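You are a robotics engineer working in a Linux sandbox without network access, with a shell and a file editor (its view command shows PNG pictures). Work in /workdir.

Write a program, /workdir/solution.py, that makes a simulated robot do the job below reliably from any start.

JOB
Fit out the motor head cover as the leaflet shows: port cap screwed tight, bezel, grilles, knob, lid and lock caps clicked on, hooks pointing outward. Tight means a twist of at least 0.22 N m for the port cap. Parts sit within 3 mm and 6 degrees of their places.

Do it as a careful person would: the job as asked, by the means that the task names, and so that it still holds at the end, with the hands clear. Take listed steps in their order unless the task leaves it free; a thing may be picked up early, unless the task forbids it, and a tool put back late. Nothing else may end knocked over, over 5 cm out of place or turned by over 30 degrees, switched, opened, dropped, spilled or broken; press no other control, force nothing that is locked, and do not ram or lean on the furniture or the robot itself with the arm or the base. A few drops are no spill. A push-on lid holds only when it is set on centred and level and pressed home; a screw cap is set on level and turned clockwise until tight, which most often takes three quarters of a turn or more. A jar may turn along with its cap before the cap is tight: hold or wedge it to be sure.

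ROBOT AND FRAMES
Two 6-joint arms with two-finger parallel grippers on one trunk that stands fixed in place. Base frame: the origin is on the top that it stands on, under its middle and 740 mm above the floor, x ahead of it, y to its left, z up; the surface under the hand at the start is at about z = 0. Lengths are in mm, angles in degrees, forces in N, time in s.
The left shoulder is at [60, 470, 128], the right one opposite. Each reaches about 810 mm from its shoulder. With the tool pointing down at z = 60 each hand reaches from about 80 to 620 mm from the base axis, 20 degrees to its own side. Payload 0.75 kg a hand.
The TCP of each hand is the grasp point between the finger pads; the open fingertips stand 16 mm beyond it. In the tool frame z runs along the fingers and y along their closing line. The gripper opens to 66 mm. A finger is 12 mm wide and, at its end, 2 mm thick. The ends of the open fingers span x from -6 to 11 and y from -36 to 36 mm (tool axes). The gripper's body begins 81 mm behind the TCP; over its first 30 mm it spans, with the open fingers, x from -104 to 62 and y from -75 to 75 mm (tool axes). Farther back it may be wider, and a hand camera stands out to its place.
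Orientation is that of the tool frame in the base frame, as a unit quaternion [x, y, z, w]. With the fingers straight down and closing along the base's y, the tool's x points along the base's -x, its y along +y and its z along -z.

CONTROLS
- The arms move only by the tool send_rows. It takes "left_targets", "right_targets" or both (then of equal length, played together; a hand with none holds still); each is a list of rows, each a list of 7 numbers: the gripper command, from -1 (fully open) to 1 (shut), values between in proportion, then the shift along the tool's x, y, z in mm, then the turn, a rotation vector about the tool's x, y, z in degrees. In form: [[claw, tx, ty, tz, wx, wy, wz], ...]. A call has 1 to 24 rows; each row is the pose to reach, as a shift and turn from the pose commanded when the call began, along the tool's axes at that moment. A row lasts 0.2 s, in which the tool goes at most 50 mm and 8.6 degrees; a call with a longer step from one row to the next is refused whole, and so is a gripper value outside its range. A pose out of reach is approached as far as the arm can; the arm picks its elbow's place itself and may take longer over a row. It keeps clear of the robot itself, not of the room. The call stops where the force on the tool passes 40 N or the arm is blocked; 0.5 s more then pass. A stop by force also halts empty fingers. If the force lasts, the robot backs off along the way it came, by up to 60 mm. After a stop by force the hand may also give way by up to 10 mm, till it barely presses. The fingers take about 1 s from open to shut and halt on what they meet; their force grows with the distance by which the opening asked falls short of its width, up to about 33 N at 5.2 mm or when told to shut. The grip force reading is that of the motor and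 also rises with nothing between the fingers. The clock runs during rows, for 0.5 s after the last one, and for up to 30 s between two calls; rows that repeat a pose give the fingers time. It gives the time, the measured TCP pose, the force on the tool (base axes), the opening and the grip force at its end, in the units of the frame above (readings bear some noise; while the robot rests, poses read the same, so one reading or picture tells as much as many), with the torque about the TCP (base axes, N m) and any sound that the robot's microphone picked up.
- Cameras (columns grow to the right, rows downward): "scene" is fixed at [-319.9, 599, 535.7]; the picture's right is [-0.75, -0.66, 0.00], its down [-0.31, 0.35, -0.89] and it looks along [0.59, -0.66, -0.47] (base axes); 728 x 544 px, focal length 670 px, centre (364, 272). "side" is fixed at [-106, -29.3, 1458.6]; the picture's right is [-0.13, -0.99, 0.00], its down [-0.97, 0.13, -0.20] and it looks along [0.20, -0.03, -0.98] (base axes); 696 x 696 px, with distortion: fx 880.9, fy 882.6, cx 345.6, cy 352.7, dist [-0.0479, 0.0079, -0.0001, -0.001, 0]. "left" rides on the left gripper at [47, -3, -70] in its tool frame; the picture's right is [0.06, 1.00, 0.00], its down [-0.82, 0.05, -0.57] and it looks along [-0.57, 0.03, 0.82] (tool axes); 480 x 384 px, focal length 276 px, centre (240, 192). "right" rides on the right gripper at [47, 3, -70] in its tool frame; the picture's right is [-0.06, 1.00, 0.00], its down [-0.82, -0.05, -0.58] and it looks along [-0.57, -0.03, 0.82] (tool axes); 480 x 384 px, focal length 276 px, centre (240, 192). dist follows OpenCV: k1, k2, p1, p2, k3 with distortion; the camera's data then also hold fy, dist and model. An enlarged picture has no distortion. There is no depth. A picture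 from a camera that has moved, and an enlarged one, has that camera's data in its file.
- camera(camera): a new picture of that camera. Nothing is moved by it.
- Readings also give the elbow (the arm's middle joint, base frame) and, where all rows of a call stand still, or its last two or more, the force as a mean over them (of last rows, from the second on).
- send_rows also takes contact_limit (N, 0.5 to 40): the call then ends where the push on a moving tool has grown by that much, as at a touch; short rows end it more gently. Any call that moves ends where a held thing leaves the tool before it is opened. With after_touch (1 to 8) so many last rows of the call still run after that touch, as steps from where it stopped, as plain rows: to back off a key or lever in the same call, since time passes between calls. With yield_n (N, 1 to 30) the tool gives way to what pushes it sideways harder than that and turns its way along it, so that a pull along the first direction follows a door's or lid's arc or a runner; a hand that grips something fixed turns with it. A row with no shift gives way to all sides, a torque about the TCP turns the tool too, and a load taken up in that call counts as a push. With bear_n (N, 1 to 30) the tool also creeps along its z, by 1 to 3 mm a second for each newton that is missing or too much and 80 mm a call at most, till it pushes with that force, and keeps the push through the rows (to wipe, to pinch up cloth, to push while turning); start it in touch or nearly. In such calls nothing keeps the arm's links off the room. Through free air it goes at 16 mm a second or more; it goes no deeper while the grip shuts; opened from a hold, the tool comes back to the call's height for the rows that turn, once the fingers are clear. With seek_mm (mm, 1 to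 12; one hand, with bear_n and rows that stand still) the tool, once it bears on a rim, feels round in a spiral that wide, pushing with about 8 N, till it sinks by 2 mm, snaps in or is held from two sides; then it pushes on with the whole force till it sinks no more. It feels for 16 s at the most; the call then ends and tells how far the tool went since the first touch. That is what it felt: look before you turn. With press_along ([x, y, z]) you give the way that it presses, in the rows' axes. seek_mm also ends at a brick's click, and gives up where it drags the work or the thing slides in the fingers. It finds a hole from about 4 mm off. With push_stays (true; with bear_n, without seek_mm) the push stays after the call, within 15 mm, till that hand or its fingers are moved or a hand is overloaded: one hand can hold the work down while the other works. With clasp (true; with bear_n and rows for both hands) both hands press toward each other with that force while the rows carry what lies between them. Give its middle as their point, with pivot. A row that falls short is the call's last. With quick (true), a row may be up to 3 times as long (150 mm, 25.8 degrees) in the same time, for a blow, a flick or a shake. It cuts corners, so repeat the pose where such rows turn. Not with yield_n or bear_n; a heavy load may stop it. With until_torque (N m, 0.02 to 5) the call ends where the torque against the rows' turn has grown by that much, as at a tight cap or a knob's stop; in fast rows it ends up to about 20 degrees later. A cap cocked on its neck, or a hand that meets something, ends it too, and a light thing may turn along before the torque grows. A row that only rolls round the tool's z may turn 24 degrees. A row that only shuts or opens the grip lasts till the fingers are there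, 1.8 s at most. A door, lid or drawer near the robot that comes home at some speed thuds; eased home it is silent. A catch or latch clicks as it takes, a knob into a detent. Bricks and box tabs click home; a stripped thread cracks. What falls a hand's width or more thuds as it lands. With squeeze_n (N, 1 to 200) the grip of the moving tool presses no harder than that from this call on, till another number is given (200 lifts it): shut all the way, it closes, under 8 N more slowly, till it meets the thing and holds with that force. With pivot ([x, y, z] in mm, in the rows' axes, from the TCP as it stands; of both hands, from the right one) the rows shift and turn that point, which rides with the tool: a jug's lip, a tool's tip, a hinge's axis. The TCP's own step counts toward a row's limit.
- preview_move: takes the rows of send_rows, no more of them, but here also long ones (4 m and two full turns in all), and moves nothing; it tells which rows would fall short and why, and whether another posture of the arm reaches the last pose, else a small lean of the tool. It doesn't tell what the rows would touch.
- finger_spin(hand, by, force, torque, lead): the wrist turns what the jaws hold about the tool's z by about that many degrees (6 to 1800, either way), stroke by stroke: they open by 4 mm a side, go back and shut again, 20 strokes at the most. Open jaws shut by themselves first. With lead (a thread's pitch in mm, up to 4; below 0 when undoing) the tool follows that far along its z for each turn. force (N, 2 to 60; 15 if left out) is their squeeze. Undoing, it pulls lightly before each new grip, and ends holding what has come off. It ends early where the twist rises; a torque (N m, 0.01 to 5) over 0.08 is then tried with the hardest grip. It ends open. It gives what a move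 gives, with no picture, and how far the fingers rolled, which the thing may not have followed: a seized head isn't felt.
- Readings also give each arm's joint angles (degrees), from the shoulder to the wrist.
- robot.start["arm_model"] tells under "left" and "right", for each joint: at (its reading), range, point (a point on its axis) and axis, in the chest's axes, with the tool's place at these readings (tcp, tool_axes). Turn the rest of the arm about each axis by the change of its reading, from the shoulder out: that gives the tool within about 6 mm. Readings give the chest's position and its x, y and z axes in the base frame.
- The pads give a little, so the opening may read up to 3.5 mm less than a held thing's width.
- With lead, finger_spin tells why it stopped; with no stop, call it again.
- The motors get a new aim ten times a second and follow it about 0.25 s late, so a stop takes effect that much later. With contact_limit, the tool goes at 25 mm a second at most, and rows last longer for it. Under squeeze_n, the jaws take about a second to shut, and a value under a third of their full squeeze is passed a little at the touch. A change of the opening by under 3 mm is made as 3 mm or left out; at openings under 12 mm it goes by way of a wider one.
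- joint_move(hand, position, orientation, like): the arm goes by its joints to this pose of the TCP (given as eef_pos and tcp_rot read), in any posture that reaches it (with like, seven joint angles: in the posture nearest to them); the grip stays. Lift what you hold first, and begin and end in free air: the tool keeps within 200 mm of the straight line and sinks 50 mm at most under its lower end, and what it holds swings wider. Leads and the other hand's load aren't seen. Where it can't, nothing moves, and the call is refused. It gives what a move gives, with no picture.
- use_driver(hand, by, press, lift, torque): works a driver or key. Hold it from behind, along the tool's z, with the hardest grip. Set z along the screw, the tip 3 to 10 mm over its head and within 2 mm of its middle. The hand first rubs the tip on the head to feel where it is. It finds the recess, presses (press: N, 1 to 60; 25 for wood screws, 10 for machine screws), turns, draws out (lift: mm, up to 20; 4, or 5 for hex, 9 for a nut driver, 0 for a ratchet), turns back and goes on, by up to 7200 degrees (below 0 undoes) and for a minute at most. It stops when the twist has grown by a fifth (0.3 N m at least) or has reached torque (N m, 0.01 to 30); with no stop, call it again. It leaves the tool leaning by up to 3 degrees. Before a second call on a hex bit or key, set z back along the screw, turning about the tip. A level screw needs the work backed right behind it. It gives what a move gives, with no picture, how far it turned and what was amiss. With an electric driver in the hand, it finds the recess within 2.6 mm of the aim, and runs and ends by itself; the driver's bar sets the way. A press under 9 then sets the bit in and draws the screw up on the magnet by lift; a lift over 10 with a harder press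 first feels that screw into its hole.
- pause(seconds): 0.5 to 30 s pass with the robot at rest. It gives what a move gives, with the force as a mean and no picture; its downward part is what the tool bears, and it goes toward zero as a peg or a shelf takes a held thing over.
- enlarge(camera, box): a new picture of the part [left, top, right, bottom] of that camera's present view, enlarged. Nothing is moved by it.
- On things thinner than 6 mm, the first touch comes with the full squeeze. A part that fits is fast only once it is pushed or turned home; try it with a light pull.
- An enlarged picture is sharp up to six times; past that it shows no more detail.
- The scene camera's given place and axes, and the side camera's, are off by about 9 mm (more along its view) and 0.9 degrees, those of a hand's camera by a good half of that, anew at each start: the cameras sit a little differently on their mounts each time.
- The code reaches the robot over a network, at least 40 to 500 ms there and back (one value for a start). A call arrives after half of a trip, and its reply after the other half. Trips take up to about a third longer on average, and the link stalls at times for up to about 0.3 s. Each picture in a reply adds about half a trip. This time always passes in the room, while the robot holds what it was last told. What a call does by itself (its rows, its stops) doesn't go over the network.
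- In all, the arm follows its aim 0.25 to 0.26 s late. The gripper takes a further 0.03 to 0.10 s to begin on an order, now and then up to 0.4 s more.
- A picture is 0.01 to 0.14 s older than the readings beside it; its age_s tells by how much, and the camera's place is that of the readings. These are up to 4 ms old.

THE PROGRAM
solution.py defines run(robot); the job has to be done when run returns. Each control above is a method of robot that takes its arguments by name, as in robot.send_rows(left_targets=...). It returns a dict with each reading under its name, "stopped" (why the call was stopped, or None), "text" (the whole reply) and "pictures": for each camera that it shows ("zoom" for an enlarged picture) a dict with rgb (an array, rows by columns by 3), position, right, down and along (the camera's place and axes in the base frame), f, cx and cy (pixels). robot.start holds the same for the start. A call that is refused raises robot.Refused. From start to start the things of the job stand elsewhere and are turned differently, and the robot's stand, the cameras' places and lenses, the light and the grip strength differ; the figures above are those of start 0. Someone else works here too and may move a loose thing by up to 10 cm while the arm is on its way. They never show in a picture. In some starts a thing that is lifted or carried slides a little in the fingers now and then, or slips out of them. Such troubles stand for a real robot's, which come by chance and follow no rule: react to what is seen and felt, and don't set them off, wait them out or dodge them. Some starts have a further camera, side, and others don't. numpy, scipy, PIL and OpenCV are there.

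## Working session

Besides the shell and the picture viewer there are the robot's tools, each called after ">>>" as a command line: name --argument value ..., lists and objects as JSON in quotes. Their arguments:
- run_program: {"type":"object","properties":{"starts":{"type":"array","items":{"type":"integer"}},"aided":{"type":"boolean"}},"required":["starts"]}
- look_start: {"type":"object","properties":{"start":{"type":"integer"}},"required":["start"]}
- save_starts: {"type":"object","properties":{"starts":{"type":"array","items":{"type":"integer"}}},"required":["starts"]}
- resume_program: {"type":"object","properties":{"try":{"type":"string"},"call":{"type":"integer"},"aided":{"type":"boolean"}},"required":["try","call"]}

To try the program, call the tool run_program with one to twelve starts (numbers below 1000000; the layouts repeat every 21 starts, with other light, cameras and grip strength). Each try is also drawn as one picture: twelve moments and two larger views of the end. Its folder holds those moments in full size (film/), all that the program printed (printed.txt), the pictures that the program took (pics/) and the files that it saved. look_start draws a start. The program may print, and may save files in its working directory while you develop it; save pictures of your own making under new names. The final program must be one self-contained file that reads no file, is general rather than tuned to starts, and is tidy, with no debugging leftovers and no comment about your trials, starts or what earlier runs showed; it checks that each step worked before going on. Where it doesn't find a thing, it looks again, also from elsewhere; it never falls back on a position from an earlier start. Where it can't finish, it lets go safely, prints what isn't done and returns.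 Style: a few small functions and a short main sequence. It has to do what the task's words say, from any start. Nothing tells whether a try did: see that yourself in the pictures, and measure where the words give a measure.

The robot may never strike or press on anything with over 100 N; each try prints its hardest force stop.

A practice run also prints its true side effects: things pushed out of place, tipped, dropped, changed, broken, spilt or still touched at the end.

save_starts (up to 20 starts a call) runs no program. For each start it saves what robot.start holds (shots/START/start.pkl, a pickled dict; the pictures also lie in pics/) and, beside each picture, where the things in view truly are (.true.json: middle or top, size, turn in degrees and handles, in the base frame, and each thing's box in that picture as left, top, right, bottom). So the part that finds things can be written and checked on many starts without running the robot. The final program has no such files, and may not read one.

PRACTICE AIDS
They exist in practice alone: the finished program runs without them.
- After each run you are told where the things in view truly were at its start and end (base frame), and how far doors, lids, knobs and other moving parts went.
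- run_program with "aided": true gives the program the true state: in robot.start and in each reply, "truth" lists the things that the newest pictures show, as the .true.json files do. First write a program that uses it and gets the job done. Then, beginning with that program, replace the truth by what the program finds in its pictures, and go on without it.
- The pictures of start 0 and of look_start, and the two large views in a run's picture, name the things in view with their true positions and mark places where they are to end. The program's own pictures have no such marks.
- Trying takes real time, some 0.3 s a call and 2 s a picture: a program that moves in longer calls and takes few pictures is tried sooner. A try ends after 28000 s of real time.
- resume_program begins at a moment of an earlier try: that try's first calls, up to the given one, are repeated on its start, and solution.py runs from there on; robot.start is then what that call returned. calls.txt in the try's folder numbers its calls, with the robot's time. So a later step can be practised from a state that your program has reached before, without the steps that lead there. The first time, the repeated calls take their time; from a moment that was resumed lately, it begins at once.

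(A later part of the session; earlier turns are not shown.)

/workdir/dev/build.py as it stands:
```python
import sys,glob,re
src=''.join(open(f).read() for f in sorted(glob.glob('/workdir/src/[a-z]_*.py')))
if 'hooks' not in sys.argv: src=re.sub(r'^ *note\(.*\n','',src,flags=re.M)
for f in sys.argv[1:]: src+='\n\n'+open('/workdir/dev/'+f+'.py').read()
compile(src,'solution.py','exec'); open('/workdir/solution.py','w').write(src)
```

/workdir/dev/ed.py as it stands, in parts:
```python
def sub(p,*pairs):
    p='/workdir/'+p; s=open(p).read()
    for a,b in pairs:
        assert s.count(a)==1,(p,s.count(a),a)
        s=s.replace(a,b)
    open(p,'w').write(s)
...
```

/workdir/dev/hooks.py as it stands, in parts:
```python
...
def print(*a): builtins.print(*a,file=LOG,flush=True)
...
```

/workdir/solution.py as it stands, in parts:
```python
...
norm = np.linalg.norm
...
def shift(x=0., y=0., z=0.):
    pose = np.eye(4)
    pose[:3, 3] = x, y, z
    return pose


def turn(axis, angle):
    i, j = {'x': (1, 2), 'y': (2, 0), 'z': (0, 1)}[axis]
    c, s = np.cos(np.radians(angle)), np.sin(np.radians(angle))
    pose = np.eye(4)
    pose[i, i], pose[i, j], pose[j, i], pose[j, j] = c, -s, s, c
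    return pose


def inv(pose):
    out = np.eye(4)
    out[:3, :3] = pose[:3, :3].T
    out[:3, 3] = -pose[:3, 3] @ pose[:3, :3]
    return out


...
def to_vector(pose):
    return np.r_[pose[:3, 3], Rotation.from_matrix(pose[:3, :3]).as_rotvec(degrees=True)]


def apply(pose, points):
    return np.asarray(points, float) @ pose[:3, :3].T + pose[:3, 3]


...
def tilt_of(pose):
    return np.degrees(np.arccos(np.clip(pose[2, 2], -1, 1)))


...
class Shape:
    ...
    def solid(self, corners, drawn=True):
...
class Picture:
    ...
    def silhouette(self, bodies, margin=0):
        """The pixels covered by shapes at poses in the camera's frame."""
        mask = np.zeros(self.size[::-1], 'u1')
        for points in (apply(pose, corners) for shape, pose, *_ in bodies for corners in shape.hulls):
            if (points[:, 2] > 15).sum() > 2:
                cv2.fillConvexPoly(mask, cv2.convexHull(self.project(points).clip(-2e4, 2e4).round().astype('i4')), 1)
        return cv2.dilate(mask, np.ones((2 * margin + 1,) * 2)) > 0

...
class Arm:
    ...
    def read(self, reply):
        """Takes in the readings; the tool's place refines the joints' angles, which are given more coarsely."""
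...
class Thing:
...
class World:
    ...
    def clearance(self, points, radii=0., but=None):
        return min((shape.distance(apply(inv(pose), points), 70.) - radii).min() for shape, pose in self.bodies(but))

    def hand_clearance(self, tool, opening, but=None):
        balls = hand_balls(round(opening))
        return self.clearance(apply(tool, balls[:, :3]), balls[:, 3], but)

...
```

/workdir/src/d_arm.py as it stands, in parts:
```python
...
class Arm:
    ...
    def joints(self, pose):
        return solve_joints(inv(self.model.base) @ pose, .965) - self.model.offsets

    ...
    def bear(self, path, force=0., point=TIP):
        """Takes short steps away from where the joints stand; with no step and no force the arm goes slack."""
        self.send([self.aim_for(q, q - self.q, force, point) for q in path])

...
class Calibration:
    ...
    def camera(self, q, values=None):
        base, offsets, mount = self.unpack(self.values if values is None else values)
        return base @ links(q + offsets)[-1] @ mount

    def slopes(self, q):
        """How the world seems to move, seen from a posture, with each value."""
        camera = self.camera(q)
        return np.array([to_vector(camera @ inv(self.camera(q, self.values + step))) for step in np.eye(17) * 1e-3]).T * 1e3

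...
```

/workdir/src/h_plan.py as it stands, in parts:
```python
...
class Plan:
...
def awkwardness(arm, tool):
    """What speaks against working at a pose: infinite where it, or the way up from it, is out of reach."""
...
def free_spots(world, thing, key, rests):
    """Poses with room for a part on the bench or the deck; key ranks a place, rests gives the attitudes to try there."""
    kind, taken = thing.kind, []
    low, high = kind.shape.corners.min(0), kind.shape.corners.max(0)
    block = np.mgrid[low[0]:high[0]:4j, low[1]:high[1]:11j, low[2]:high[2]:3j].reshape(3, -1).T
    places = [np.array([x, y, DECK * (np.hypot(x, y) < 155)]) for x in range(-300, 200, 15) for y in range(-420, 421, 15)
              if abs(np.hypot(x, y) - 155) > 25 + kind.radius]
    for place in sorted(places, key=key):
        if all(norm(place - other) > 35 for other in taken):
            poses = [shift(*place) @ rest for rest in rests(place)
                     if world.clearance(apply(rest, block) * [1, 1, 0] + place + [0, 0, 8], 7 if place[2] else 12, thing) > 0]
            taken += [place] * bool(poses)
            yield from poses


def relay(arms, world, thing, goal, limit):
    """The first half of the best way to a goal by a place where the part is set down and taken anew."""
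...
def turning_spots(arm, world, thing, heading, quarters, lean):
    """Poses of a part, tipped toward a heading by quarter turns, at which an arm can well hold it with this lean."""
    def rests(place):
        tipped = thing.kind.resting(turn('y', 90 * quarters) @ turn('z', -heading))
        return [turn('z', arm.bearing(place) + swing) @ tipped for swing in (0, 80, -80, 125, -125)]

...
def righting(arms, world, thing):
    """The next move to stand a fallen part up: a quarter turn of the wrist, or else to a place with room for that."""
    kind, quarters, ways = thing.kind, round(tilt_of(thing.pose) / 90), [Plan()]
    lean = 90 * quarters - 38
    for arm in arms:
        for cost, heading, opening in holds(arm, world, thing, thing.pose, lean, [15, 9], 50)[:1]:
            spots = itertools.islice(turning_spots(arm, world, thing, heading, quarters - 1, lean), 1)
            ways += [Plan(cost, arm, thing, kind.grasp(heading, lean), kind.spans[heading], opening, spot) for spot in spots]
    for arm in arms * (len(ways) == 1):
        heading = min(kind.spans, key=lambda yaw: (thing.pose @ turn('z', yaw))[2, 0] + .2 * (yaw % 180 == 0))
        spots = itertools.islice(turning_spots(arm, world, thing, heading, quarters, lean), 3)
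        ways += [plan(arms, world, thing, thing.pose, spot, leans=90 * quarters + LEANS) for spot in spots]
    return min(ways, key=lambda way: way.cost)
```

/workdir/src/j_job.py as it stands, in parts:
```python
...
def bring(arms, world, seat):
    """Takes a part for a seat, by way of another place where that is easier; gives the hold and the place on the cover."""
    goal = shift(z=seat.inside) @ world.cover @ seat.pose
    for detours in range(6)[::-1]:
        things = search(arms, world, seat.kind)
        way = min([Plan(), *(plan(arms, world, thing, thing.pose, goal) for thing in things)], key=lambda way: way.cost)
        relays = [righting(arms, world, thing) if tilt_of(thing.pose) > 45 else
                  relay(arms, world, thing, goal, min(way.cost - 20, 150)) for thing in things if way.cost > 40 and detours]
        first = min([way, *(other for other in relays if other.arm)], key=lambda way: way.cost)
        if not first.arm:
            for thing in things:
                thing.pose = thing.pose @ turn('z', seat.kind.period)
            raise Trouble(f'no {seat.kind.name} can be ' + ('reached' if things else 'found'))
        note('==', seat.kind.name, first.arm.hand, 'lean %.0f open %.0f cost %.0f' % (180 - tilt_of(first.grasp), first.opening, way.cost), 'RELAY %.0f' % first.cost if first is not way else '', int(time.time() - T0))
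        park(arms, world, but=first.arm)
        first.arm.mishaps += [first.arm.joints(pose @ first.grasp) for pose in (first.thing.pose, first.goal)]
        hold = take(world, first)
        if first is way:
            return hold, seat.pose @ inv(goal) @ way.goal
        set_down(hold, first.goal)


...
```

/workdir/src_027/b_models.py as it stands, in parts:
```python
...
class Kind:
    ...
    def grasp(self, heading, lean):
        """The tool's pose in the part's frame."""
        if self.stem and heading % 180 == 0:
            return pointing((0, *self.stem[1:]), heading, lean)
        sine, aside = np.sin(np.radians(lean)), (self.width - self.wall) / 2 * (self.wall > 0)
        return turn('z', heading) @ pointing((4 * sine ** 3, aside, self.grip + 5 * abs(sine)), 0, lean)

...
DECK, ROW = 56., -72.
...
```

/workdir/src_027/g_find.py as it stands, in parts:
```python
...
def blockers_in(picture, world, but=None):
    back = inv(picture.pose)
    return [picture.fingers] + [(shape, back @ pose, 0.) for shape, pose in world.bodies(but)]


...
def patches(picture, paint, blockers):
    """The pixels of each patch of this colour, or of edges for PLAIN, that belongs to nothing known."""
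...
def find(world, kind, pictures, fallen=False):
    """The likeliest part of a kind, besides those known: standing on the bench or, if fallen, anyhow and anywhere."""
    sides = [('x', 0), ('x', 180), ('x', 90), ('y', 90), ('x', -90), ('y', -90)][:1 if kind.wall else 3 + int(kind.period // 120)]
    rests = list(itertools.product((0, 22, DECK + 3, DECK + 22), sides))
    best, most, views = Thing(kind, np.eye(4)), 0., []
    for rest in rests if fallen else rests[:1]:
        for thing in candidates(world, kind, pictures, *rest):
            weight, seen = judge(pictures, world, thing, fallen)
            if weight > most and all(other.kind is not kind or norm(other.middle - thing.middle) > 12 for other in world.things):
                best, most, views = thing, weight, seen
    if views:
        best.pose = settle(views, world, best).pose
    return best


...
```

View /workdir/pics/m.png

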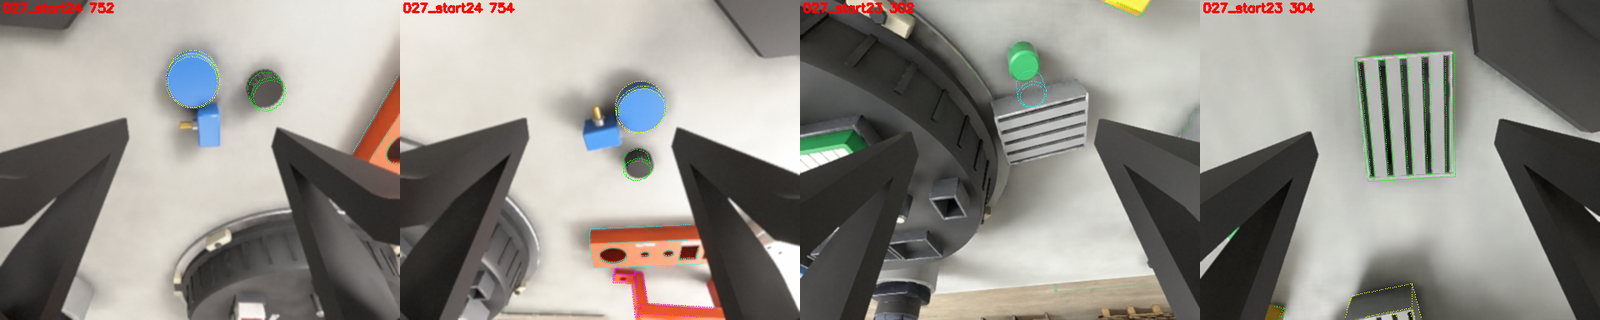

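```bash
cd /workdir && python3 dev/build.py && python3 - <<'EOF'
import ast,re,collections
s=open('solution.py').read(); t=ast.parse(s)
words=collections.Counter(re.findall(r'\w+',s))
print('once:',[n.name for n in ast.walk(t) if isinstance(n,(ast.FunctionDef,ast.ClassDef)) and words[n.name]<2])
print('const:',[n.id for n in ast.walk(t) if isinstance(n,ast.Name) and n.id.isupper() and words[n.id]<2])
ld={n.attr for n in ast.walk(t) if isinstance(n,ast.Attribute) and isinstance(n.ctx,ast.Load)}
print('attr:',{n.attr for n in ast.walk(t) if isinstance(n,ast.Attribute) and isinstance(n.ctx,ast.Store)}-ld)
for f in ast.walk(t):
    if isinstance(f,ast.FunctionDef):
        st={n.id for n in ast.walk(f) if isinstance(n,ast.Name) and isinstance(n.ctx,ast.Store)}|{a.arg for a in f.args.args}; l={n.id for n in ast.walk(f) if isinstance(n,ast.Name) and isinstance(n.ctx,ast.Load)}
        if st-l-{'_'}: print(f.name,st-l-{'_'})
L=s.split('\n'); print(len(L),[(i+1,len(l)) for i,l in enumerate(L) if len(l)>125]); print([l for l in L if 'note' in l or 'print' in l])
print(sorted(((f.end_lineno-f.lineno+1,f.name) for f in ast.walk(t) if isinstance(f,ast.FunctionDef)),reverse=True)[:6])
EOF
rm -rf src_028; cp -r src src_028; cp solution.py solution_028_clean.py
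```

```text
once: ['__post_init__']
const: []
attr: set()
1731 [(1116, 130), (1122, 129), (1319, 126), (1447, 128), (1582, 130)]
["        print('Stopped:', trouble)", "        print('The hands could not be parked:', trouble)", "    print('Not fitted: ' + missing if missing else 'All parts are fitted.')"]
[(29, 'fit'), (25, 'take'), (24, 'fit_part'), (23, 'slide'), (22, 'screw_on'), (22, 'press_on_top')]
```

```bash
cd /workdir && awk 'length>120{print FILENAME": "$0}' src/*.py | grep -v "note(" | cut -c5-
```

```text
b_models.py: POLE = Shape().solid(lathe((56, 0), (56, 45), (38, 110), n=16)).solid(np.vstack([circle(26, 110), circle(60, 700, -140)]))
d_arm.py: WEIGHTS = np.array([[0, 0, 0], [1030, 0, 3200], [0, 0, 2080], [0, 0, 0], [0, 0, 0], [-100, 0, 450]])  # N mm, link by link
d_arm.py:         """The aim that gets the joints to these angles on a move, with a point of the tool bearing down with a force."""
d_arm.py:         return np.array([to_vector(camera @ inv(self.camera(q, self.values + step))) for step in np.eye(17) * 1e-3]).T * 1e3
f_calibrate.py:     """The middle of the dark round patch on the bench that is most like the cover, with the robot's base as the world."""
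f_calibrate.py:     grid = np.stack(np.meshgrid(np.arange(-100, 750, 5.), np.arange(-500, 500, 5.), [DECK - 12], indexing='ij'), -1)[:, :, 0]
g_find.py:     light = [(u + du, v - 30) for u, v in drawings for du in (-33, 33)] + [(u, v) for u in (-208, 208) for v in (42, 131)]
g_find.py:             shade = np.tanh(((picture.rgb / picture.white).min(2) - .65) / .1) * ~picture.silhouette([picture.fingers], 2)
g_find.py:         for pixels in patches(picture, kind.paint, [body for body in blockers_in(picture, world) if body[0] not in beneath]):
g_find.py:     sides = [('x', 0), ('x', 180), ('x', 90), ('y', 90), ('x', -90), ('y', -90)][:1 if kind.wall else 3 + int(kind.period // 120)]
g_find.py:             if weight > most and all(other.kind is not kind or norm(other.middle - thing.middle) > 12 for other in world.things):
g_find.py:         view = next((view for view in views if awkwardness(arm, view) < 30 and world.hand_clearance(view, 66) > 25), None)
h_plan.py:             found.append((cost + max(awkwardness(arm, pose @ kind.grasp(yaw + sway, lean)) for sway in sways), yaw, tool))
h_plan.py:     """Poses with room for a part on the bench or the deck; key ranks a place, rests gives the attitudes to try there."""
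h_plan.py:     places = [np.array([x, y, DECK * (np.hypot(x, y) < 155)]) for x in range(-300, 200, 15) for y in range(-420, 421, 15)
h_plan.py:                      if world.clearance(apply(rest, block) * [1, 1, 0] + place + [0, 0, 8], 7 if place[2] else 12, thing) > 0]
h_plan.py:             ways += [Plan(cost, arm, thing, kind.grasp(heading, lean), kind.spans[heading], opening, spot) for spot in spots]
i_hold.py:         poses = [shift(radius * np.cos(a), radius * np.sin(a)) @ pose @ turn('z', twist * np.sin(1.5 * a)) for a in angles]
i_hold.py:                 arm.bear([arm.joints(shift(z=max(0, height - step)) @ goal @ self.grasp) for step in (0, 1.5, 3)], 1, self.foot)
i_hold.py:     first, last = min([115, *(angle for angle in beyond if angle > 20)]), max([-115, *(angle for angle in beyond if angle < -20)])
i_hold.py:     stroke = [shift(z=hold.pose[2, 3] - goal[2, 3]) @ goal @ turn('z', angle) @ hold.grasp for angle in range(0, last, -5)]
j_job.py:     """Takes a part for a seat, by way of another place where that is easier; gives the hold and the place on the cover."""
j_job.py:                   relay(arms, world, thing, goal, min(way.cost - 20, 150)) for thing in things if way.cost > 40 and detours]
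```

```bash
cd /workdir/dev && export PYTHONPATH=.:$PYTHONPATH && cat > /tmp/e2.py <<'EOF'
from ed import *
sub('src/b_models.py',("(38, 110), n=16)).solid(np.vstack","(38, 110), n=16))\nPOLE.solid(np.vstack"))
sub('src/d_arm.py',("[-100, 0, 450]])  # N mm, link by link","[-100, 0, 450]])  # N mm a link"),
("The aim that gets the joints to these angles on a move, with a point of the tool bearing down with a force.","The aim that gets the joints to these angles on a move, a point of the tool bearing down with a force."),
("""        camera = self.camera(q)
        return np.array([to_vector(camera @ inv(self.camera(q, self.values + step))) for step in np.eye(17) * 1e-3]).T * 1e3""",
"""        camera, nearby = self.camera(q), self.values + np.eye(17) * 1e-3
        return np.array([to_vector(camera @ inv(self.camera(q, values))) for values in nearby]).T * 1e3"""))
sub('src/f_calibrate.py',(", with the robot's base as the world.",", in the robot's base frame."),
("np.stack(np.meshgrid(np.arange(-100, 750, 5.), np.arange(-500, 500, 5.), [DECK - 12], indexing='ij'), -1)[:, :, 0]",
 "np.dstack(np.broadcast_arrays(*np.mgrid[-100:750:5, -500:500:5], DECK - 12))"))
sub('src/g_find.py',("for du in (-33, 33)] + [(u, v)","for du in (-33, 33)]\n    light += [(u, v)"),
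(" / .1) * ~picture.silhouette([picture.fingers], 2)"," / .1)\n            shade[picture.silhouette([picture.fingers], 2)] = 0"),
("        for pixels in patches(picture, kind.paint, [body for body in blockers_in(picture, world) if body[0] not in beneath]):",
 "        known = [body for body in blockers_in(picture, world) if body[0] not in beneath]\n        for pixels in patches(picture, kind.paint, known):"),
("('y', -90)][:1 if kind.wall else 3 + int(kind.period // 120)]","('y', -90)]"),
("DECK + 22), sides))","DECK + 22), sides[:1 if kind.wall else 3 + kind.period // 120]))"),
("    best, most, views = Thing(kind, np.eye(4)), 0., []\n","    twins = [other.middle for other in world.things if other.kind is kind]\n    best, most, views = Thing(kind, np.eye(4)), 0., []\n"),
("all(other.kind is not kind or norm(other.middle - thing.middle) > 12 for other in world.things)","all(norm(twin - thing.middle) > 12 for twin in twins)"),
("""        view = next((view for view in views if awkwardness(arm, view) < 30 and world.hand_clearance(view, 66) > 25), None)
        if view is not None:
""","""        views = (view for view in views if awkwardness(arm, view) < 30 and world.hand_clearance(view, 66) > 25)
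        for view in itertools.islice(views, 1):
"""))
sub('src/h_plan.py',("            found.append((cost + max(awkwardness(arm, pose @ kind.grasp(yaw + sway, lean)) for sway in sways), yaw, tool))",
"            cost += max(awkwardness(arm, pose @ kind.grasp(yaw + sway, lean)) for sway in sways)\n            found.append((cost, yaw, tool))"),
("key ranks a place, rests gives the attitudes to try there.","key ranks a place, rests gives its attitudes."),
("    places = [np.array([x, y, DECK * (np.hypot(x, y) < 155)]) for x in range(-300, 200, 15) for y in range(-420, 421, 15)\n              if",
 "    places = [np.array([x, y, DECK * (np.hypot(x, y) < 155)])\n              for x in range(-300, 200, 15) for y in range(-420, 421, 15) if"),
("""            poses = [shift(*place) @ rest for rest in rests(place)
                     if world.clearance(apply(rest, block) * [1, 1, 0] + place + [0, 0, 8], 7 if place[2] else 12, thing) > 0]""",
"""            margin = 7 if place[2] else 12
            poses = [shift(*place) @ rest for rest in rests(place)
                     if world.clearance(apply(rest, block) * [1, 1, 0] + place + [0, 0, 8], margin, thing) > 0]"""),
("""            spots = itertools.islice(turning_spots(arm, world, thing, heading, quarters - 1, lean), 1)
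            ways += [Plan(cost, arm, thing, kind.grasp(heading, lean), kind.spans[heading], opening, spot) for spot in spots]""",
"""            for spot in itertools.islice(turning_spots(arm, world, thing, heading, quarters - 1, lean), 1):
                ways.append(Plan(cost, arm, thing, kind.grasp(heading, lean), kind.spans[heading], opening, spot))"""))
sub('src/i_hold.py',("@ turn('z', twist * np.sin(1.5 * a)) for a in angles]","@ turn('z', twist * np.sin(1.5 * a))\n                 for a in angles]"),
("                arm.bear([arm.joints(shift(z=max(0, height - step)) @ goal @ self.grasp) for step in (0, 1.5, 3)], 1, self.foot)",
 "                path = [arm.joints(shift(z=max(0, height - step)) @ goal @ self.grasp) for step in (0, 1.5, 3)]\n                arm.bear(path, 1, self.foot)"),
("    first, last = min([115, *(angle for angle in beyond if angle > 20)]), max([-115, *(angle for angle in beyond if angle < -20)])",
 "    first = min((angle for angle in beyond if angle > 20), default=115)\n    last = max((angle for angle in beyond if angle < -20), default=-115)"),
("@ hold.grasp for angle in range(0, last, -5)]","@ hold.grasp\n              for angle in range(0, last, -5)]"))
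sub('src/j_job.py',("Takes a part for a seat, by way of another place where that is easier; gives the hold and the place on the cover.","Takes a part for a seat, by way of other places if that is easier; gives the hold and its place on the cover."),
("""        relays = [righting(arms, world, thing) if tilt_of(thing.pose) > 45 else
                  relay(arms, world, thing, goal, min(way.cost - 20, 150)) for thing in things if way.cost > 40 and detours]""",
"""        relays = [righting(arms, world, thing) if tilt_of(thing.pose) > 45
                  else relay(arms, world, thing, goal, min(way.cost - 20, 150))
                  for thing in things if way.cost > 40 and detours]"""),
("            for thing in things:\n                thing.pose = thing.pose @ turn('z', seat.kind.period)\n","            for thing in things:    # the next try takes a symmetric part the other way round\n                thing.pose = thing.pose @ turn('z', seat.kind.period)\n"))
EOF
python3 /tmp/e2.py && timeout 200 python3 t25.py 023_42 && timeout 200 python3 t24.py 023_53 && cd .. && python3 dev/build.py && awk 'length>120' solution.py | wc -l && rm -rf src_028 && cp -r src src_028 && cp solution.py solution_028_clean.py
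```

```text
023_42 19 be50 ha40 re38 gr34 ou35 [] 28s
023_53 fil:R20/30>R0/4 out:L25/33 lid:L25/32 han:L20/26 33s
1
```

>>> run_program --starts '[65,67,68,69,70,71,72,73,74,75,77,79]'

```text
start 65: the program ran to its end; ended at 867 s after 537 calls; force stops 0; side effects: wh bezel is still touched; picture: runs/028_start65/film.png
truly, at the start (base frame, mm): red rocker switch middle [119.0, 150.0, 14.0], turned -120.0 degrees; green rocker switch middle [29.0, 141.0, 14.0], turned -91.0 degrees; pilot lens middle [184.0, 129.0, 12.0], turned -61.0 degrees; speed controller middle [37.0, 189.0, 16.0], turned -72.0 degrees; tool outlet middle [33.0, 269.0, 15.0], turned -81.0 degrees; port seal middle [10.0, -332.0, 5.0], turned -126.0 degrees; cover handle middle [362.0, 227.0, 30.0], turned -82.0 degrees; exhaust filter middle [37.0, -146.0, 10.0], turned -103.0 degrees; cord hook middle [452.0, -176.0, 21.0], turned 66.0 degrees; exhaust filter middle [93.0, -323.0, 10.0], turned -123.0 degrees; cord hook middle [345.0, -280.0, 21.0], turned -119.0 degrees; switch bezel middle [282.0, 254.0, 11.0], turned -87.0 degrees; speed knob middle [101.0, 239.0, 8.0], turned -118.0 degrees; outlet lid middle [198.0, 314.0, 7.0], turned -96.0 degrees; port cap middle [269.0, -484.0, 11.0], turned -62.0 degrees; exhaust grille middle [222.0, -283.0, 12.0], turned -85.0 degrees
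truly, at the end (base frame, mm): red rocker switch middle [168.0, 12.0, 70.0], turned -91.0 degrees; green rocker switch middle [168.0, -16.0, 70.0], turned -91.0 degrees; pilot lens middle [168.0, -41.0, 68.0], turned -71.0 degrees; speed controller middle [167.0, -68.0, 72.0], turned -91.0 degrees; tool outlet middle [166.0, -106.0, 71.0], turned -91.0 degrees; port seal middle [339.0, -53.0, 60.0], turned -109.0 degrees; cover handle middle [362.0, 227.0, 30.0], turned -82.0 degrees; exhaust filter middle [292.0, 9.0, 66.0], turned -91.0 degrees; cord hook middle [452.0, -176.0, 21.0], turned 66.0 degrees; exhaust filter middle [290.0, -115.0, 66.0], turned -91.0 degrees; cord hook middle [345.0, -280.0, 21.0], turned -119.0 degrees; switch bezel middle [3.0, -220.0, 54.0], turned 90.0 degrees; speed knob middle [101.0, 239.0, 8.0], turned -118.0 degrees; outlet lid middle [198.0, 314.0, 7.0], turned -96.0 degrees; port cap middle [339.0, -53.0, 76.0], turned -6.0 degrees; exhaust grille middle [292.0, 9.0, 68.0], turned -91.0 degrees
Stopped: a move fell short
The hands could not be parked: a move fell short
Not fitted: bezel, knob, lid, handle, lock cap, lock cap, hook, hook

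start 67: the program ran to its end; ended at 1089 s after 709 calls; force stops 0; side effects: none; picture: runs/028_start67/film.png
truly, at the start (base frame, mm): red rocker switch middle [112.0, 133.0, 14.0], turned -121.0 degrees; green rocker switch middle [154.0, 285.0, 14.0], turned -83.0 degrees; pilot lens middle [157.0, 185.0, 12.0], turned -98.0 degrees; speed controller middle [104.0, 271.0, 16.0], turned -67.0 degrees; tool outlet middle [288.0, 502.0, 15.0], turned -89.0 degrees; port seal middle [130.0, -267.0, 5.0], turned -50.0 degrees; cover handle middle [478.0, 387.0, 30.0], turned -90.0 degrees; exhaust filter middle [248.0, -154.0, 10.0], turned -67.0 degrees; cord hook middle [527.0, -123.0, 21.0], turned 58.0 degrees; exhaust filter middle [156.0, -164.0, 10.0], turned -103.0 degrees; cord hook middle [486.0, -248.0, 21.0], turned -87.0 degrees; switch bezel middle [370.0, 375.0, 11.0], turned -93.0 degrees; speed knob middle [346.0, 243.0, 8.0], turned -86.0 degrees; outlet lid middle [212.0, 415.0, 7.0], turned -102.0 degrees; port cap middle [464.0, -356.0, 11.0], turned -63.0 degrees; exhaust grille middle [320.0, -174.0, 12.0], turned -84.0 degrees
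truly, at the end (base frame, mm): red rocker switch middle [266.0, 113.0, 70.0], turned -90.0 degrees; green rocker switch middle [266.0, 85.0, 70.0], turned -90.0 degrees; pilot lens middle [266.0, 61.0, 68.0], turned -111.0 degrees; speed controller middle [266.0, 33.0, 72.0], turned -90.0 degrees; tool outlet middle [266.0, -5.0, 71.0], turned -90.0 degrees; port seal middle [438.0, 50.0, 60.0], turned 14.0 degrees; cover handle middle [338.0, 50.0, 86.0], turned -90.0 degrees; exhaust filter middle [390.0, 112.0, 66.0], turned -90.0 degrees; cord hook middle [338.0, 177.0, 77.0], turned 90.0 degrees; exhaust filter middle [390.0, -12.0, 66.0], turned -90.0 degrees; cord hook middle [338.0, -77.0, 77.0], turned -90.0 degrees; switch bezel middle [266.0, 50.0, 67.0], turned -90.0 degrees; speed knob middle [266.0, 33.0, 86.0], turned -105.0 degrees; outlet lid middle [266.0, -5.0, 84.0], turned -175.0 degrees; port cap middle [438.0, 50.0, 76.0], turned 39.0 degrees; exhaust grille middle [390.0, -12.0, 68.0], turned -90.0 degrees
All parts are fitted.

start 68: the program ran to its end; ended at 964 s after 652 calls; force stops 0; side effects: none; picture: runs/028_start68/film.png
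truly, at the start (base frame, mm): red rocker switch middle [179.0, 195.0, 14.0], turned -115.0 degrees; green rocker switch middle [99.0, 90.0, 14.0], turned -100.0 degrees; pilot lens middle [305.0, 195.0, 12.0], turned -74.0 degrees; speed controller middle [125.0, 209.0, 16.0], turned -91.0 degrees; tool outlet middle [149.0, 265.0, 15.0], turned -108.0 degrees; port seal middle [230.0, -455.0, 5.0], turned -71.0 degrees; cover handle middle [524.0, 196.0, 30.0], turned -88.0 degrees; exhaust filter middle [248.0, -251.0, 10.0], turned -111.0 degrees; cord hook middle [456.0, -242.0, 21.0], turned 92.0 degrees; exhaust filter middle [115.0, -256.0, 10.0], turned -53.0 degrees; cord hook middle [383.0, -424.0, 21.0], turned -95.0 degrees; switch bezel middle [458.0, 240.0, 11.0], turned -93.0 degrees; speed knob middle [218.0, 252.0, 8.0], turned -84.0 degrees; outlet lid middle [382.0, 238.0, 7.0], turned -70.0 degrees; port cap middle [398.0, -495.0, 11.0], turned -75.0 degrees; exhaust grille middle [325.0, -290.0, 12.0], turned -87.0 degrees
truly, at the end (base frame, mm): red rocker switch middle [269.0, 13.0, 70.0], turned -90.0 degrees; green rocker switch middle [269.0, -15.0, 70.0], turned -90.0 degrees; pilot lens middle [269.0, -38.0, 68.0], turned -116.0 degrees; speed controller middle [269.0, -67.0, 72.0], turned -90.0 degrees; tool outlet middle [269.0, -105.0, 71.0], turned -90.0 degrees; port seal middle [441.0, -50.0, 60.0], turned 83.0 degrees; cover handle middle [341.0, -49.0, 86.0], turned -90.0 degrees; exhaust filter middle [393.0, 12.0, 66.0], turned -90.0 degrees; cord hook middle [341.0, 77.0, 77.0], turned 90.0 degrees; exhaust filter middle [393.0, -112.0, 66.0], turned -90.0 degrees; cord hook middle [341.0, -177.0, 77.0], turned -90.0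 degrees; switch bezel middle [269.0, -50.0, 67.0], turned -90.0 degrees; speed knob middle [269.0, -67.0, 86.0], turned -90.0 degrees; outlet lid middle [269.0, -105.0, 84.0], turned -117.0 degrees; port cap middle [441.0, -50.0, 76.0], turned -36.0 degrees; exhaust grille middle [393.0, 12.0, 68.0], turned -90.0 degrees
All parts are fitted.

start 69: the program ran to its end; ended at 936 s after 633 calls; force stops 0; side effects: none; picture: runs/028_start69/film.png
truly, at the start (base frame, mm): red rocker switch middle [100.0, 76.0, 14.0], turned -86.0 degrees; green rocker switch middle [185.0, 223.0, 14.0], turned -116.0 degrees; pilot lens middle [315.0, 205.0, 12.0], turned -86.0 degrees; speed controller middle [214.0, 275.0, 16.0], turned -97.0 degrees; tool outlet middle [123.0, 227.0, 15.0], turned -113.0 degrees; port seal middle [228.0, -468.0, 5.0], turned -85.0 degrees; cover handle middle [488.0, 252.0, 30.0], turned -77.0 degrees; exhaust filter middle [194.0, -255.0, 10.0], turned -89.0 degrees; cord hook middle [475.0, -277.0, 21.0], turned 83.0 degrees; exhaust filter middle [173.0, -344.0, 10.0], turned -117.0 degrees; cord hook middle [514.0, -377.0, 21.0], turned -64.0 degrees; switch bezel middle [374.0, 263.0, 11.0], turned -83.0 degrees; speed knob middle [282.0, 247.0, 8.0], turned -98.0 degrees; outlet lid middle [185.0, 160.0, 7.0], turned -51.0 degrees; port cap middle [383.0, -438.0, 11.0], turned -63.0 degrees; exhaust grille middle [324.0, -294.0, 12.0], turned -95.0 degrees
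truly, at the end (base frame, mm): red rocker switch middle [268.0, 12.0, 70.0], turned -91.0 degrees; green rocker switch middle [268.0, -16.0, 70.0], turned -91.0 degrees; pilot lens middle [267.0, -40.0, 68.0], turned -136.0 degrees; speed controller middle [267.0, -68.0, 72.0], turned -91.0 degrees; tool outlet middle [266.0, -107.0, 71.0], turned -91.0 degrees; port seal middle [439.0, -55.0, 60.0], turned 104.0 degrees; cover handle middle [339.0, -53.0, 86.0], turned -91.0 degrees; exhaust filter middle [392.0, 8.0, 66.0], turned -91.0 degrees; cord hook middle [342.0, 73.0, 77.0], turned 89.0 degrees; exhaust filter middle [390.0, -116.0, 66.0], turned -91.0 degrees; cord hook middle [336.0, -180.0, 77.0], turned -92.0 degrees; switch bezel middle [267.0, -51.0, 67.0], turned -90.0 degrees; speed knob middle [267.0, -68.0, 86.0], turned -136.0 degrees; outlet lid middle [266.0, -107.0, 84.0], turned -65.0 degrees; port cap middle [439.0, -55.0, 76.0], turned -23.0 degrees; exhaust grille middle [392.0, 8.0, 68.0], turned -91.0 degrees
All parts are fitted.

start 70: the program ran to its end; ended at 1172 s after 632 calls; force stops 0; side effects: none; picture: runs/028_start70/film.png
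truly, at the start (base frame, mm): red rocker switch middle [122.0, 126.0, 14.0], turned -87.0 degrees; green rocker switch middle [247.0, 276.0, 14.0], turned -89.0 degrees; pilot lens middle [394.0, 126.0, 12.0], turned -94.0 degrees; speed controller middle [163.0, 228.0, 16.0], turned -61.0 degrees; tool outlet middle [118.0, 308.0, 15.0], turned -112.0 degrees; port seal middle [263.0, -464.0, 5.0], turned -60.0 degrees; cover handle middle [479.0, 239.0, 30.0], turned -92.0 degrees; exhaust filter middle [98.0, -173.0, 10.0], turned -68.0 degrees; cord hook middle [447.0, -302.0, 21.0], turned 93.0 degrees; exhaust filter middle [183.0, -342.0, 10.0], turned -100.0 degrees; cord hook middle [389.0, -435.0, 21.0], turned -58.0 degrees; switch bezel middle [398.0, 285.0, 11.0], turned -78.0 degrees; speed knob middle [283.0, 215.0, 8.0], turned -84.0 degrees; outlet lid middle [221.0, 178.0, 7.0], turned -108.0 degrees; port cap middle [497.0, -440.0, 11.0], turned -97.0 degrees; exhaust grille middle [327.0, -268.0, 12.0], turned -76.0 degrees
truly, at the end (base frame, mm): red rocker switch middle [268.0, 13.0, 70.0], turned -91.0 degrees; green rocker switch middle [268.0, -16.0, 70.0], turned -91.0 degrees; pilot lens middle [268.0, -40.0, 68.0], turned -153.0 degrees; speed controller middle [267.0, -68.0, 72.0], turned -91.0 degrees; tool outlet middle [267.0, -106.0, 71.0], turned -91.0 degrees; port seal middle [439.0, -53.0, 60.0], turned 3.0 degrees; cover handle middle [339.0, -51.0, 86.0], turned -91.0 degrees; exhaust filter middle [392.0, 10.0, 66.0], turned -91.0 degrees; cord hook middle [340.0, 75.0, 77.0], turned 89.0 degrees; exhaust filter middle [390.0, -115.0, 66.0], turned -91.0 degrees; cord hook middle [337.0, -178.0, 77.0], turned -91.0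 degrees; switch bezel middle [267.0, -51.0, 67.0], turned -90.0 degrees; speed knob middle [267.0, -68.0, 86.0], turned -106.0 degrees; outlet lid middle [267.0, -106.0, 84.0], turned -122.0 degrees; port cap middle [439.0, -53.0, 76.0], turned -68.0 degrees; exhaust grille middle [392.0, 10.0, 68.0], turned -91.0 degrees
All parts are fitted.

start 71: the program ran to its end; ended at 992 s after 657 calls; force stops 0; side effects: none; picture: runs/028_start71/film.png
truly, at the start (base frame, mm): red rocker switch middle [365.0, 166.0, 14.0], turned -74.0 degrees; green rocker switch middle [196.0, 241.0, 14.0], turned -116.0 degrees; pilot lens middle [305.0, 199.0, 12.0], turned -86.0 degrees; speed controller middle [91.0, 174.0, 16.0], turned -99.0 degrees; tool outlet middle [132.0, 242.0, 15.0], turned -84.0 degrees; port seal middle [221.0, -422.0, 5.0], turned -81.0 degrees; cover handle middle [439.0, 260.0, 30.0], turned -86.0 degrees; exhaust filter middle [152.0, -272.0, 10.0], turned -99.0 degrees; cord hook middle [479.0, -249.0, 21.0], turned 78.0 degrees; exhaust filter middle [233.0, -247.0, 10.0], turned -98.0 degrees; cord hook middle [487.0, -408.0, 21.0], turned -121.0 degrees; switch bezel middle [375.0, 278.0, 11.0], turned -94.0 degrees; speed knob middle [250.0, 215.0, 8.0], turned -128.0 degrees; outlet lid middle [215.0, 324.0, 7.0], turned -122.0 degrees; port cap middle [385.0, -480.0, 11.0], turned -64.0 degrees; exhaust grille middle [332.0, -294.0, 12.0], turned -96.0 degrees
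truly, at the end (base frame, mm): red rocker switch middle [268.0, 12.0, 70.0], turned -91.0 degrees; green rocker switch middle [268.0, -17.0, 70.0], turned -91.0 degrees; pilot lens middle [267.0, -40.0, 68.0], turned -122.0 degrees; speed controller middle [267.0, -69.0, 72.0], turned -91.0 degrees; tool outlet middle [266.0, -106.0, 71.0], turned -91.0 degrees; port seal middle [439.0, -54.0, 60.0], turned 105.0 degrees; cover handle middle [339.0, -52.0, 86.0], turned -91.0 degrees; exhaust filter middle [391.0, 9.0, 66.0], turned -91.0 degrees; cord hook middle [340.0, 74.0, 77.0], turned 89.0 degrees; exhaust filter middle [390.0, -115.0, 66.0], turned -91.0 degrees; cord hook middle [337.0, -178.0, 77.0], turned -90.0 degrees; switch bezel middle [267.0, -51.0, 67.0], turned -91.0 degrees; speed knob middle [267.0, -69.0, 86.0], turned -136.0 degrees; outlet lid middle [266.0, -106.0, 84.0], turned 174.0 degrees; port cap middle [439.0, -54.0, 76.0], turned -22.0 degrees; exhaust grille middle [392.0, 9.0, 68.0], turned -91.0 degrees
All parts are fitted.

start 72: the program ran to its end; ended at 1048 s after 676 calls; force stops 0; side effects: none; picture: runs/028_start72/film.png
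truly, at the start (base frame, mm): red rocker switch middle [155.0, 81.0, 14.0], turned -54.0 degrees; green rocker switch middle [94.0, 80.0, 14.0], turned -128.0 degrees; pilot lens middle [258.0, 121.0, 12.0], turned -121.0 degrees; speed controller middle [118.0, 170.0, 16.0], turned -94.0 degrees; tool outlet middle [283.0, 319.0, 15.0], turned -122.0 degrees; port seal middle [221.0, -517.0, 5.0], turned -59.0 degrees; cover handle middle [585.0, 160.0, 30.0], turned -83.0 degrees; exhaust filter middle [176.0, -314.0, 10.0], turned -87.0 degrees; cord hook middle [459.0, -370.0, 21.0], turned 120.0 degrees; exhaust filter middle [99.0, -313.0, 10.0], turned -108.0 degrees; cord hook middle [405.0, -477.0, 21.0], turned -107.0 degrees; switch bezel middle [451.0, 204.0, 11.0], turned -80.0 degrees; speed knob middle [342.0, 136.0, 8.0], turned -66.0 degrees; outlet lid middle [225.0, 169.0, 7.0], turned -77.0 degrees; port cap middle [494.0, -523.0, 11.0], turned -71.0 degrees; exhaust grille middle [337.0, -355.0, 12.0], turned -92.0 degrees
truly, at the end (base frame, mm): red rocker switch middle [267.0, -38.0, 70.0], turned -90.0 degrees; green rocker switch middle [267.0, -66.0, 70.0], turned -90.0 degrees; pilot lens middle [267.0, -90.0, 68.0], turned -158.0 degrees; speed controller middle [267.0, -118.0, 72.0], turned -90.0 degrees; tool outlet middle [267.0, -155.0, 71.0], turned -90.0 degrees; port seal middle [439.0, -101.0, 60.0], turned 49.0 degrees; cover handle middle [339.0, -101.0, 86.0], turned -90.0 degrees; exhaust filter middle [392.0, -39.0, 66.0], turned -90.0 degrees; cord hook middle [339.0, 26.0, 77.0], turned 90.0 degrees; exhaust filter middle [391.0, -163.0, 66.0], turned -90.0 degrees; cord hook middle [338.0, -227.0, 77.0], turned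 -90.0 degrees; switch bezel middle [267.0, -101.0, 67.0], turned -90.0 degrees; speed knob middle [267.0, -118.0, 86.0], turned -90.0 degrees; outlet lid middle [267.0, -155.0, 84.0], turned -93.0 degrees; port cap middle [439.0, -101.0, 76.0], turned -20.0 degrees; exhaust grille middle [391.0, -39.0, 68.0], turned -90.0 degrees
All parts are fitted.

start 73: the program ran to its end; ended at 1049 s after 630 calls; force stops 0; side effects: none; picture: runs/028_start73/film.png
truly, at the start (base frame, mm): red rocker switch middle [172.0, 131.0, 14.0], turned -70.0 degrees; green rocker switch middle [249.0, 180.0, 14.0], turned -101.0 degrees; pilot lens middle [257.0, 126.0, 12.0], turned -79.0 degrees; speed controller middle [237.0, 271.0, 16.0], turned -109.0 degrees; tool outlet middle [128.0, 228.0, 15.0], turned -116.0 degrees; port seal middle [118.0, -331.0, 5.0], turned -90.0 degrees; cover handle middle [484.0, 289.0, 30.0], turned -70.0 degrees; exhaust filter middle [198.0, -246.0, 10.0], turned -87.0 degrees; cord hook middle [456.0, -243.0, 21.0], turned 126.0 degrees; exhaust filter middle [274.0, -340.0, 10.0], turned -106.0 degrees; cord hook middle [527.0, -394.0, 21.0], turned -91.0 degrees; switch bezel middle [385.0, 231.0, 11.0], turned -102.0 degrees; speed knob middle [301.0, 256.0, 8.0], turned -56.0 degrees; outlet lid middle [263.0, 335.0, 7.0], turned -102.0 degrees; port cap middle [410.0, -493.0, 11.0], turned -65.0 degrees; exhaust grille middle [322.0, -254.0, 12.0], turned -77.0 degrees
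truly, at the end (base frame, mm): red rocker switch middle [267.0, 13.0, 70.0], turned -90.0 degrees; green rocker switch middle [267.0, -15.0, 70.0], turned -90.0 degrees; pilot lens middle [267.0, -39.0, 68.0], turned -107.0 degrees; speed controller middle [267.0, -67.0, 72.0], turned -90.0 degrees; tool outlet middle [267.0, -105.0, 71.0], turned -90.0 degrees; port seal middle [439.0, -51.0, 60.0], turned 46.0 degrees; cover handle middle [339.0, -50.0, 86.0], turned -90.0 degrees; exhaust filter middle [391.0, -112.0, 66.0], turned -90.0 degrees; cord hook middle [339.0, 76.0, 77.0], turned 90.0 degrees; exhaust filter middle [391.0, 12.0, 66.0], turned -90.0 degrees; cord hook middle [338.0, -177.0, 77.0], turned -90.0 degrees; switch bezel middle [267.0, -50.0, 67.0], turned -91.0 degrees; speed knob middle [267.0, -67.0, 86.0], turned -90.0 degrees; outlet lid middle [267.0, -105.0, 84.0], turned -154.0 degrees; port cap middle [439.0, -51.0, 76.0], turned -22.0 degrees; exhaust grille middle [391.0, 11.0, 68.0], turned -90.0 degrees
All parts are fitted.

start 74: the program ran to its end; ended at 1029 s after 629 calls; force stops 0; side effects: none; picture: runs/028_start74/film.png
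truly, at the start (base frame, mm): red rocker switch middle [119.0, 95.0, 14.0], turned -89.0 degrees; green rocker switch middle [194.0, 86.0, 14.0], turned -106.0 degrees; pilot lens middle [229.0, 142.0, 12.0], turned -100.0 degrees; speed controller middle [149.0, 251.0, 16.0], turned -74.0 degrees; tool outlet middle [72.0, 227.0, 15.0], turned -129.0 degrees; port seal middle [219.0, -517.0, 5.0], turned -57.0 degrees; cover handle middle [392.0, 168.0, 30.0], turned -85.0 degrees; exhaust filter middle [78.0, -223.0, 10.0], turned -118.0 degrees; cord hook middle [401.0, -299.0, 21.0], turned 98.0 degrees; exhaust filter middle [158.0, -372.0, 10.0], turned -73.0 degrees; cord hook middle [341.0, -442.0, 21.0], turned -56.0 degrees; switch bezel middle [328.0, 219.0, 11.0], turned -88.0 degrees; speed knob middle [338.0, 82.0, 8.0], turned -114.0 degrees; outlet lid middle [241.0, 257.0, 7.0], turned -63.0 degrees; port cap middle [311.0, -509.0, 11.0], turned -125.0 degrees; exhaust grille middle [265.0, -319.0, 12.0], turned -76.0 degrees
truly, at the end (base frame, mm): red rocker switch middle [217.0, -37.0, 70.0], turned -90.0 degrees; green rocker switch middle [217.0, -65.0, 70.0], turned -90.0 degrees; pilot lens middle [217.0, -89.0, 68.0], turned -123.0 degrees; speed controller middle [217.0, -117.0, 72.0], turned -90.0 degrees; tool outlet middle [217.0, -155.0, 71.0], turned -90.0 degrees; port seal middle [389.0, -101.0, 60.0], turned 50.0 degrees; cover handle middle [289.0, -100.0, 86.0], turned -90.0 degrees; exhaust filter middle [341.0, -39.0, 66.0], turned -90.0 degrees; cord hook middle [288.0, -227.0, 77.0], turned -90.0 degrees; exhaust filter middle [341.0, -163.0, 66.0], turned -90.0 degrees; cord hook middle [290.0, 26.0, 77.0], turned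 90.0 degrees; switch bezel middle [217.0, -100.0, 67.0], turned -90.0 degrees; speed knob middle [217.0, -117.0, 86.0], turned -121.0 degrees; outlet lid middle [217.0, -155.0, 84.0], turned -147.0 degrees; port cap middle [389.0, -101.0, 76.0], turned -66.0 degrees; exhaust grille middle [342.0, -39.0, 68.0], turned -90.0 degrees
All parts are fitted.

start 75: the program ran to its end; ended at 952 s after 635 calls; force stops 0; side effects: none; picture: runs/028_start75/film.png
truly, at the start (base frame, mm): red rocker switch middle [110.0, 193.0, 14.0], turned -113.0 degrees; green rocker switch middle [159.0, 235.0, 14.0], turned -65.0 degrees; pilot lens middle [234.0, 216.0, 12.0], turned -55.0 degrees; speed controller middle [160.0, 325.0, 16.0], turned -95.0 degrees; tool outlet middle [70.0, 272.0, 15.0], turned -77.0 degrees; port seal middle [273.0, -453.0, 5.0], turned -111.0 degrees; cover handle middle [441.0, 284.0, 30.0], turned -95.0 degrees; exhaust filter middle [59.0, -138.0, 10.0], turned -100.0 degrees; cord hook middle [389.0, -267.0, 21.0], turned 68.0 degrees; exhaust filter middle [57.0, -237.0, 10.0], turned -59.0 degrees; cord hook middle [535.0, -232.0, 21.0], turned -121.0 degrees; switch bezel middle [355.0, 289.0, 11.0], turned -73.0 degrees; speed knob middle [168.0, 183.0, 8.0], turned -68.0 degrees; outlet lid middle [217.0, 390.0, 7.0], turned -113.0 degrees; port cap middle [360.0, -390.0, 11.0], turned -104.0 degrees; exhaust grille middle [274.0, -224.0, 12.0], turned -93.0 degrees
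truly, at the end (base frame, mm): red rocker switch middle [219.0, 61.0, 70.0], turned -91.0 degrees; green rocker switch middle [219.0, 33.0, 70.0], turned -91.0 degrees; pilot lens middle [218.0, 9.0, 68.0], turned -97.0 degrees; speed controller middle [218.0, -19.0, 72.0], turned -91.0 degrees; tool outlet middle [217.0, -57.0, 71.0], turned -91.0 degrees; port seal middle [390.0, -5.0, 60.0], turned -28.0 degrees; cover handle middle [289.0, -3.0, 86.0], turned -91.0 degrees; exhaust filter middle [342.0, 58.0, 66.0], turned -91.0 degrees; cord hook middle [292.0, 123.0, 77.0], turned 89.0 degrees; exhaust filter middle [340.0, -67.0, 66.0], turned -91.0 degrees; cord hook middle [287.0, -130.0, 77.0], turned -91.0 degrees; switch bezel middle [218.0, -2.0, 67.0], turned -91.0 degrees; speed knob middle [218.0, -19.0, 86.0], turned -76.0 degrees; outlet lid middle [217.0, -57.0, 84.0], turned -86.0 degrees; port cap middle [390.0, -5.0, 76.0], turned -68.0 degrees; exhaust grille middle [343.0, 58.0, 68.0], turned -91.0 degrees
All parts are fitted.

start 77: the program ran to its end; ended at 1244 s after 659 calls; force stops 0; side effects: none; picture: runs/028_start77/film.png
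truly, at the start (base frame, mm): red rocker switch middle [91.0, 42.0, 14.0], turned -80.0 degrees; green rocker switch middle [143.0, 194.0, 14.0], turned -99.0 degrees; pilot lens middle [179.0, 113.0, 12.0], turned -98.0 degrees; speed controller middle [123.0, 113.0, 16.0], turned -112.0 degrees; tool outlet middle [191.0, 312.0, 15.0], turned -63.0 degrees; port seal middle [258.0, -554.0, 5.0], turned -105.0 degrees; cover handle middle [428.0, 202.0, 30.0], turned -90.0 degrees; exhaust filter middle [136.0, -317.0, 10.0], turned -65.0 degrees; cord hook middle [408.0, -324.0, 21.0], turned 97.0 degrees; exhaust filter middle [190.0, -421.0, 10.0], turned -88.0 degrees; cord hook middle [386.0, -439.0, 21.0], turned -62.0 degrees; switch bezel middle [336.0, 184.0, 11.0], turned -91.0 degrees; speed knob middle [195.0, 178.0, 8.0], turned -65.0 degrees; outlet lid middle [267.0, 230.0, 7.0], turned -83.0 degrees; port cap middle [373.0, -529.0, 11.0], turned -109.0 degrees; exhaust grille middle [261.0, -352.0, 12.0], turned -87.0 degrees
truly, at the end (base frame, mm): red rocker switch middle [217.0, -39.0, 70.0], turned -91.0 degrees; green rocker switch middle [217.0, -66.0, 70.0], turned -90.0 degrees; pilot lens middle [217.0, -90.0, 68.0], turned -96.0 degrees; speed controller middle [216.0, -119.0, 72.0], turned -91.0 degrees; tool outlet middle [216.0, -157.0, 71.0], turned -91.0 degrees; port seal middle [388.0, -103.0, 60.0], turned -43.0 degrees; cover handle middle [289.0, -102.0, 86.0], turned -91.0 degrees; exhaust filter middle [341.0, -41.0, 66.0], turned -91.0 degrees; cord hook middle [287.0, -229.0, 77.0], turned -91.0 degrees; exhaust filter middle [340.0, -165.0, 66.0], turned -90.0 degrees; cord hook middle [290.0, 24.0, 77.0], turned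 90.0 degrees; switch bezel middle [216.0, -101.0, 67.0], turned -91.0 degrees; speed knob middle [216.0, -119.0, 86.0], turned -76.0 degrees; outlet lid middle [216.0, -157.0, 84.0], turned -118.0 degrees; port cap middle [388.0, -103.0, 76.0], turned -52.0 degrees; exhaust grille middle [341.0, -41.0, 68.0], turned -91.0 degrees
All parts are fitted.

start 79: the program ran to its end; ended at 990 s after 657 calls; force stops 0; side effects: none; picture: runs/028_start79/film.png
truly, at the start (base frame, mm): red rocker switch middle [239.0, 179.0, 14.0], turned -84.0 degrees; green rocker switch middle [226.0, 229.0, 14.0], turned -104.0 degrees; pilot lens middle [252.0, 127.0, 12.0], turned -79.0 degrees; speed controller middle [136.0, 276.0, 16.0], turned -100.0 degrees; tool outlet middle [160.0, 212.0, 15.0], turned -74.0 degrees; port seal middle [115.0, -346.0, 5.0], turned -76.0 degrees; cover handle middle [446.0, 250.0, 30.0], turned -98.0 degrees; exhaust filter middle [160.0, -261.0, 10.0], turned -104.0 degrees; cord hook middle [447.0, -240.0, 21.0], turned 90.0 degrees; exhaust filter middle [237.0, -304.0, 10.0], turned -121.0 degrees; cord hook middle [437.0, -370.0, 21.0], turned -79.0 degrees; switch bezel middle [371.0, 237.0, 11.0], turned -87.0 degrees; speed knob middle [295.0, 232.0, 8.0], turned -76.0 degrees; outlet lid middle [282.0, 296.0, 7.0], turned -90.0 degrees; port cap middle [388.0, -444.0, 11.0], turned -93.0 degrees; exhaust grille middle [325.0, -285.0, 12.0], turned -88.0 degrees
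truly, at the end (base frame, mm): red rocker switch middle [267.0, 12.0, 70.0], turned -90.0 degrees; green rocker switch middle [267.0, -16.0, 70.0], turned -90.0 degrees; pilot lens middle [267.0, -40.0, 68.0], turned -117.0 degrees; speed controller middle [267.0, -68.0, 72.0], turned -90.0 degrees; tool outlet middle [267.0, -106.0, 71.0], turned -90.0 degrees; port seal middle [439.0, -52.0, 60.0], turned 133.0 degrees; cover handle middle [340.0, -51.0, 86.0], turned -90.0 degrees; exhaust filter middle [392.0, 10.0, 66.0], turned -90.0 degrees; cord hook middle [340.0, 75.0, 77.0], turned 90.0 degrees; exhaust filter middle [391.0, -114.0, 66.0], turned -90.0 degrees; cord hook middle [338.0, -178.0, 77.0], turned -90.0 degrees; switch bezel middle [267.0, -51.0, 67.0], turned -90.0 degrees; speed knob middle [267.0, -68.0, 86.0], turned -105.0 degrees; outlet lid middle [267.0, -106.0, 84.0], turned -123.0 degrees; port cap middle [439.0, -52.0, 76.0], turned -56.0 degrees; exhaust grille middle [392.0, 10.0, 68.0], turned -90.0 degrees
All parts are fitted.
```

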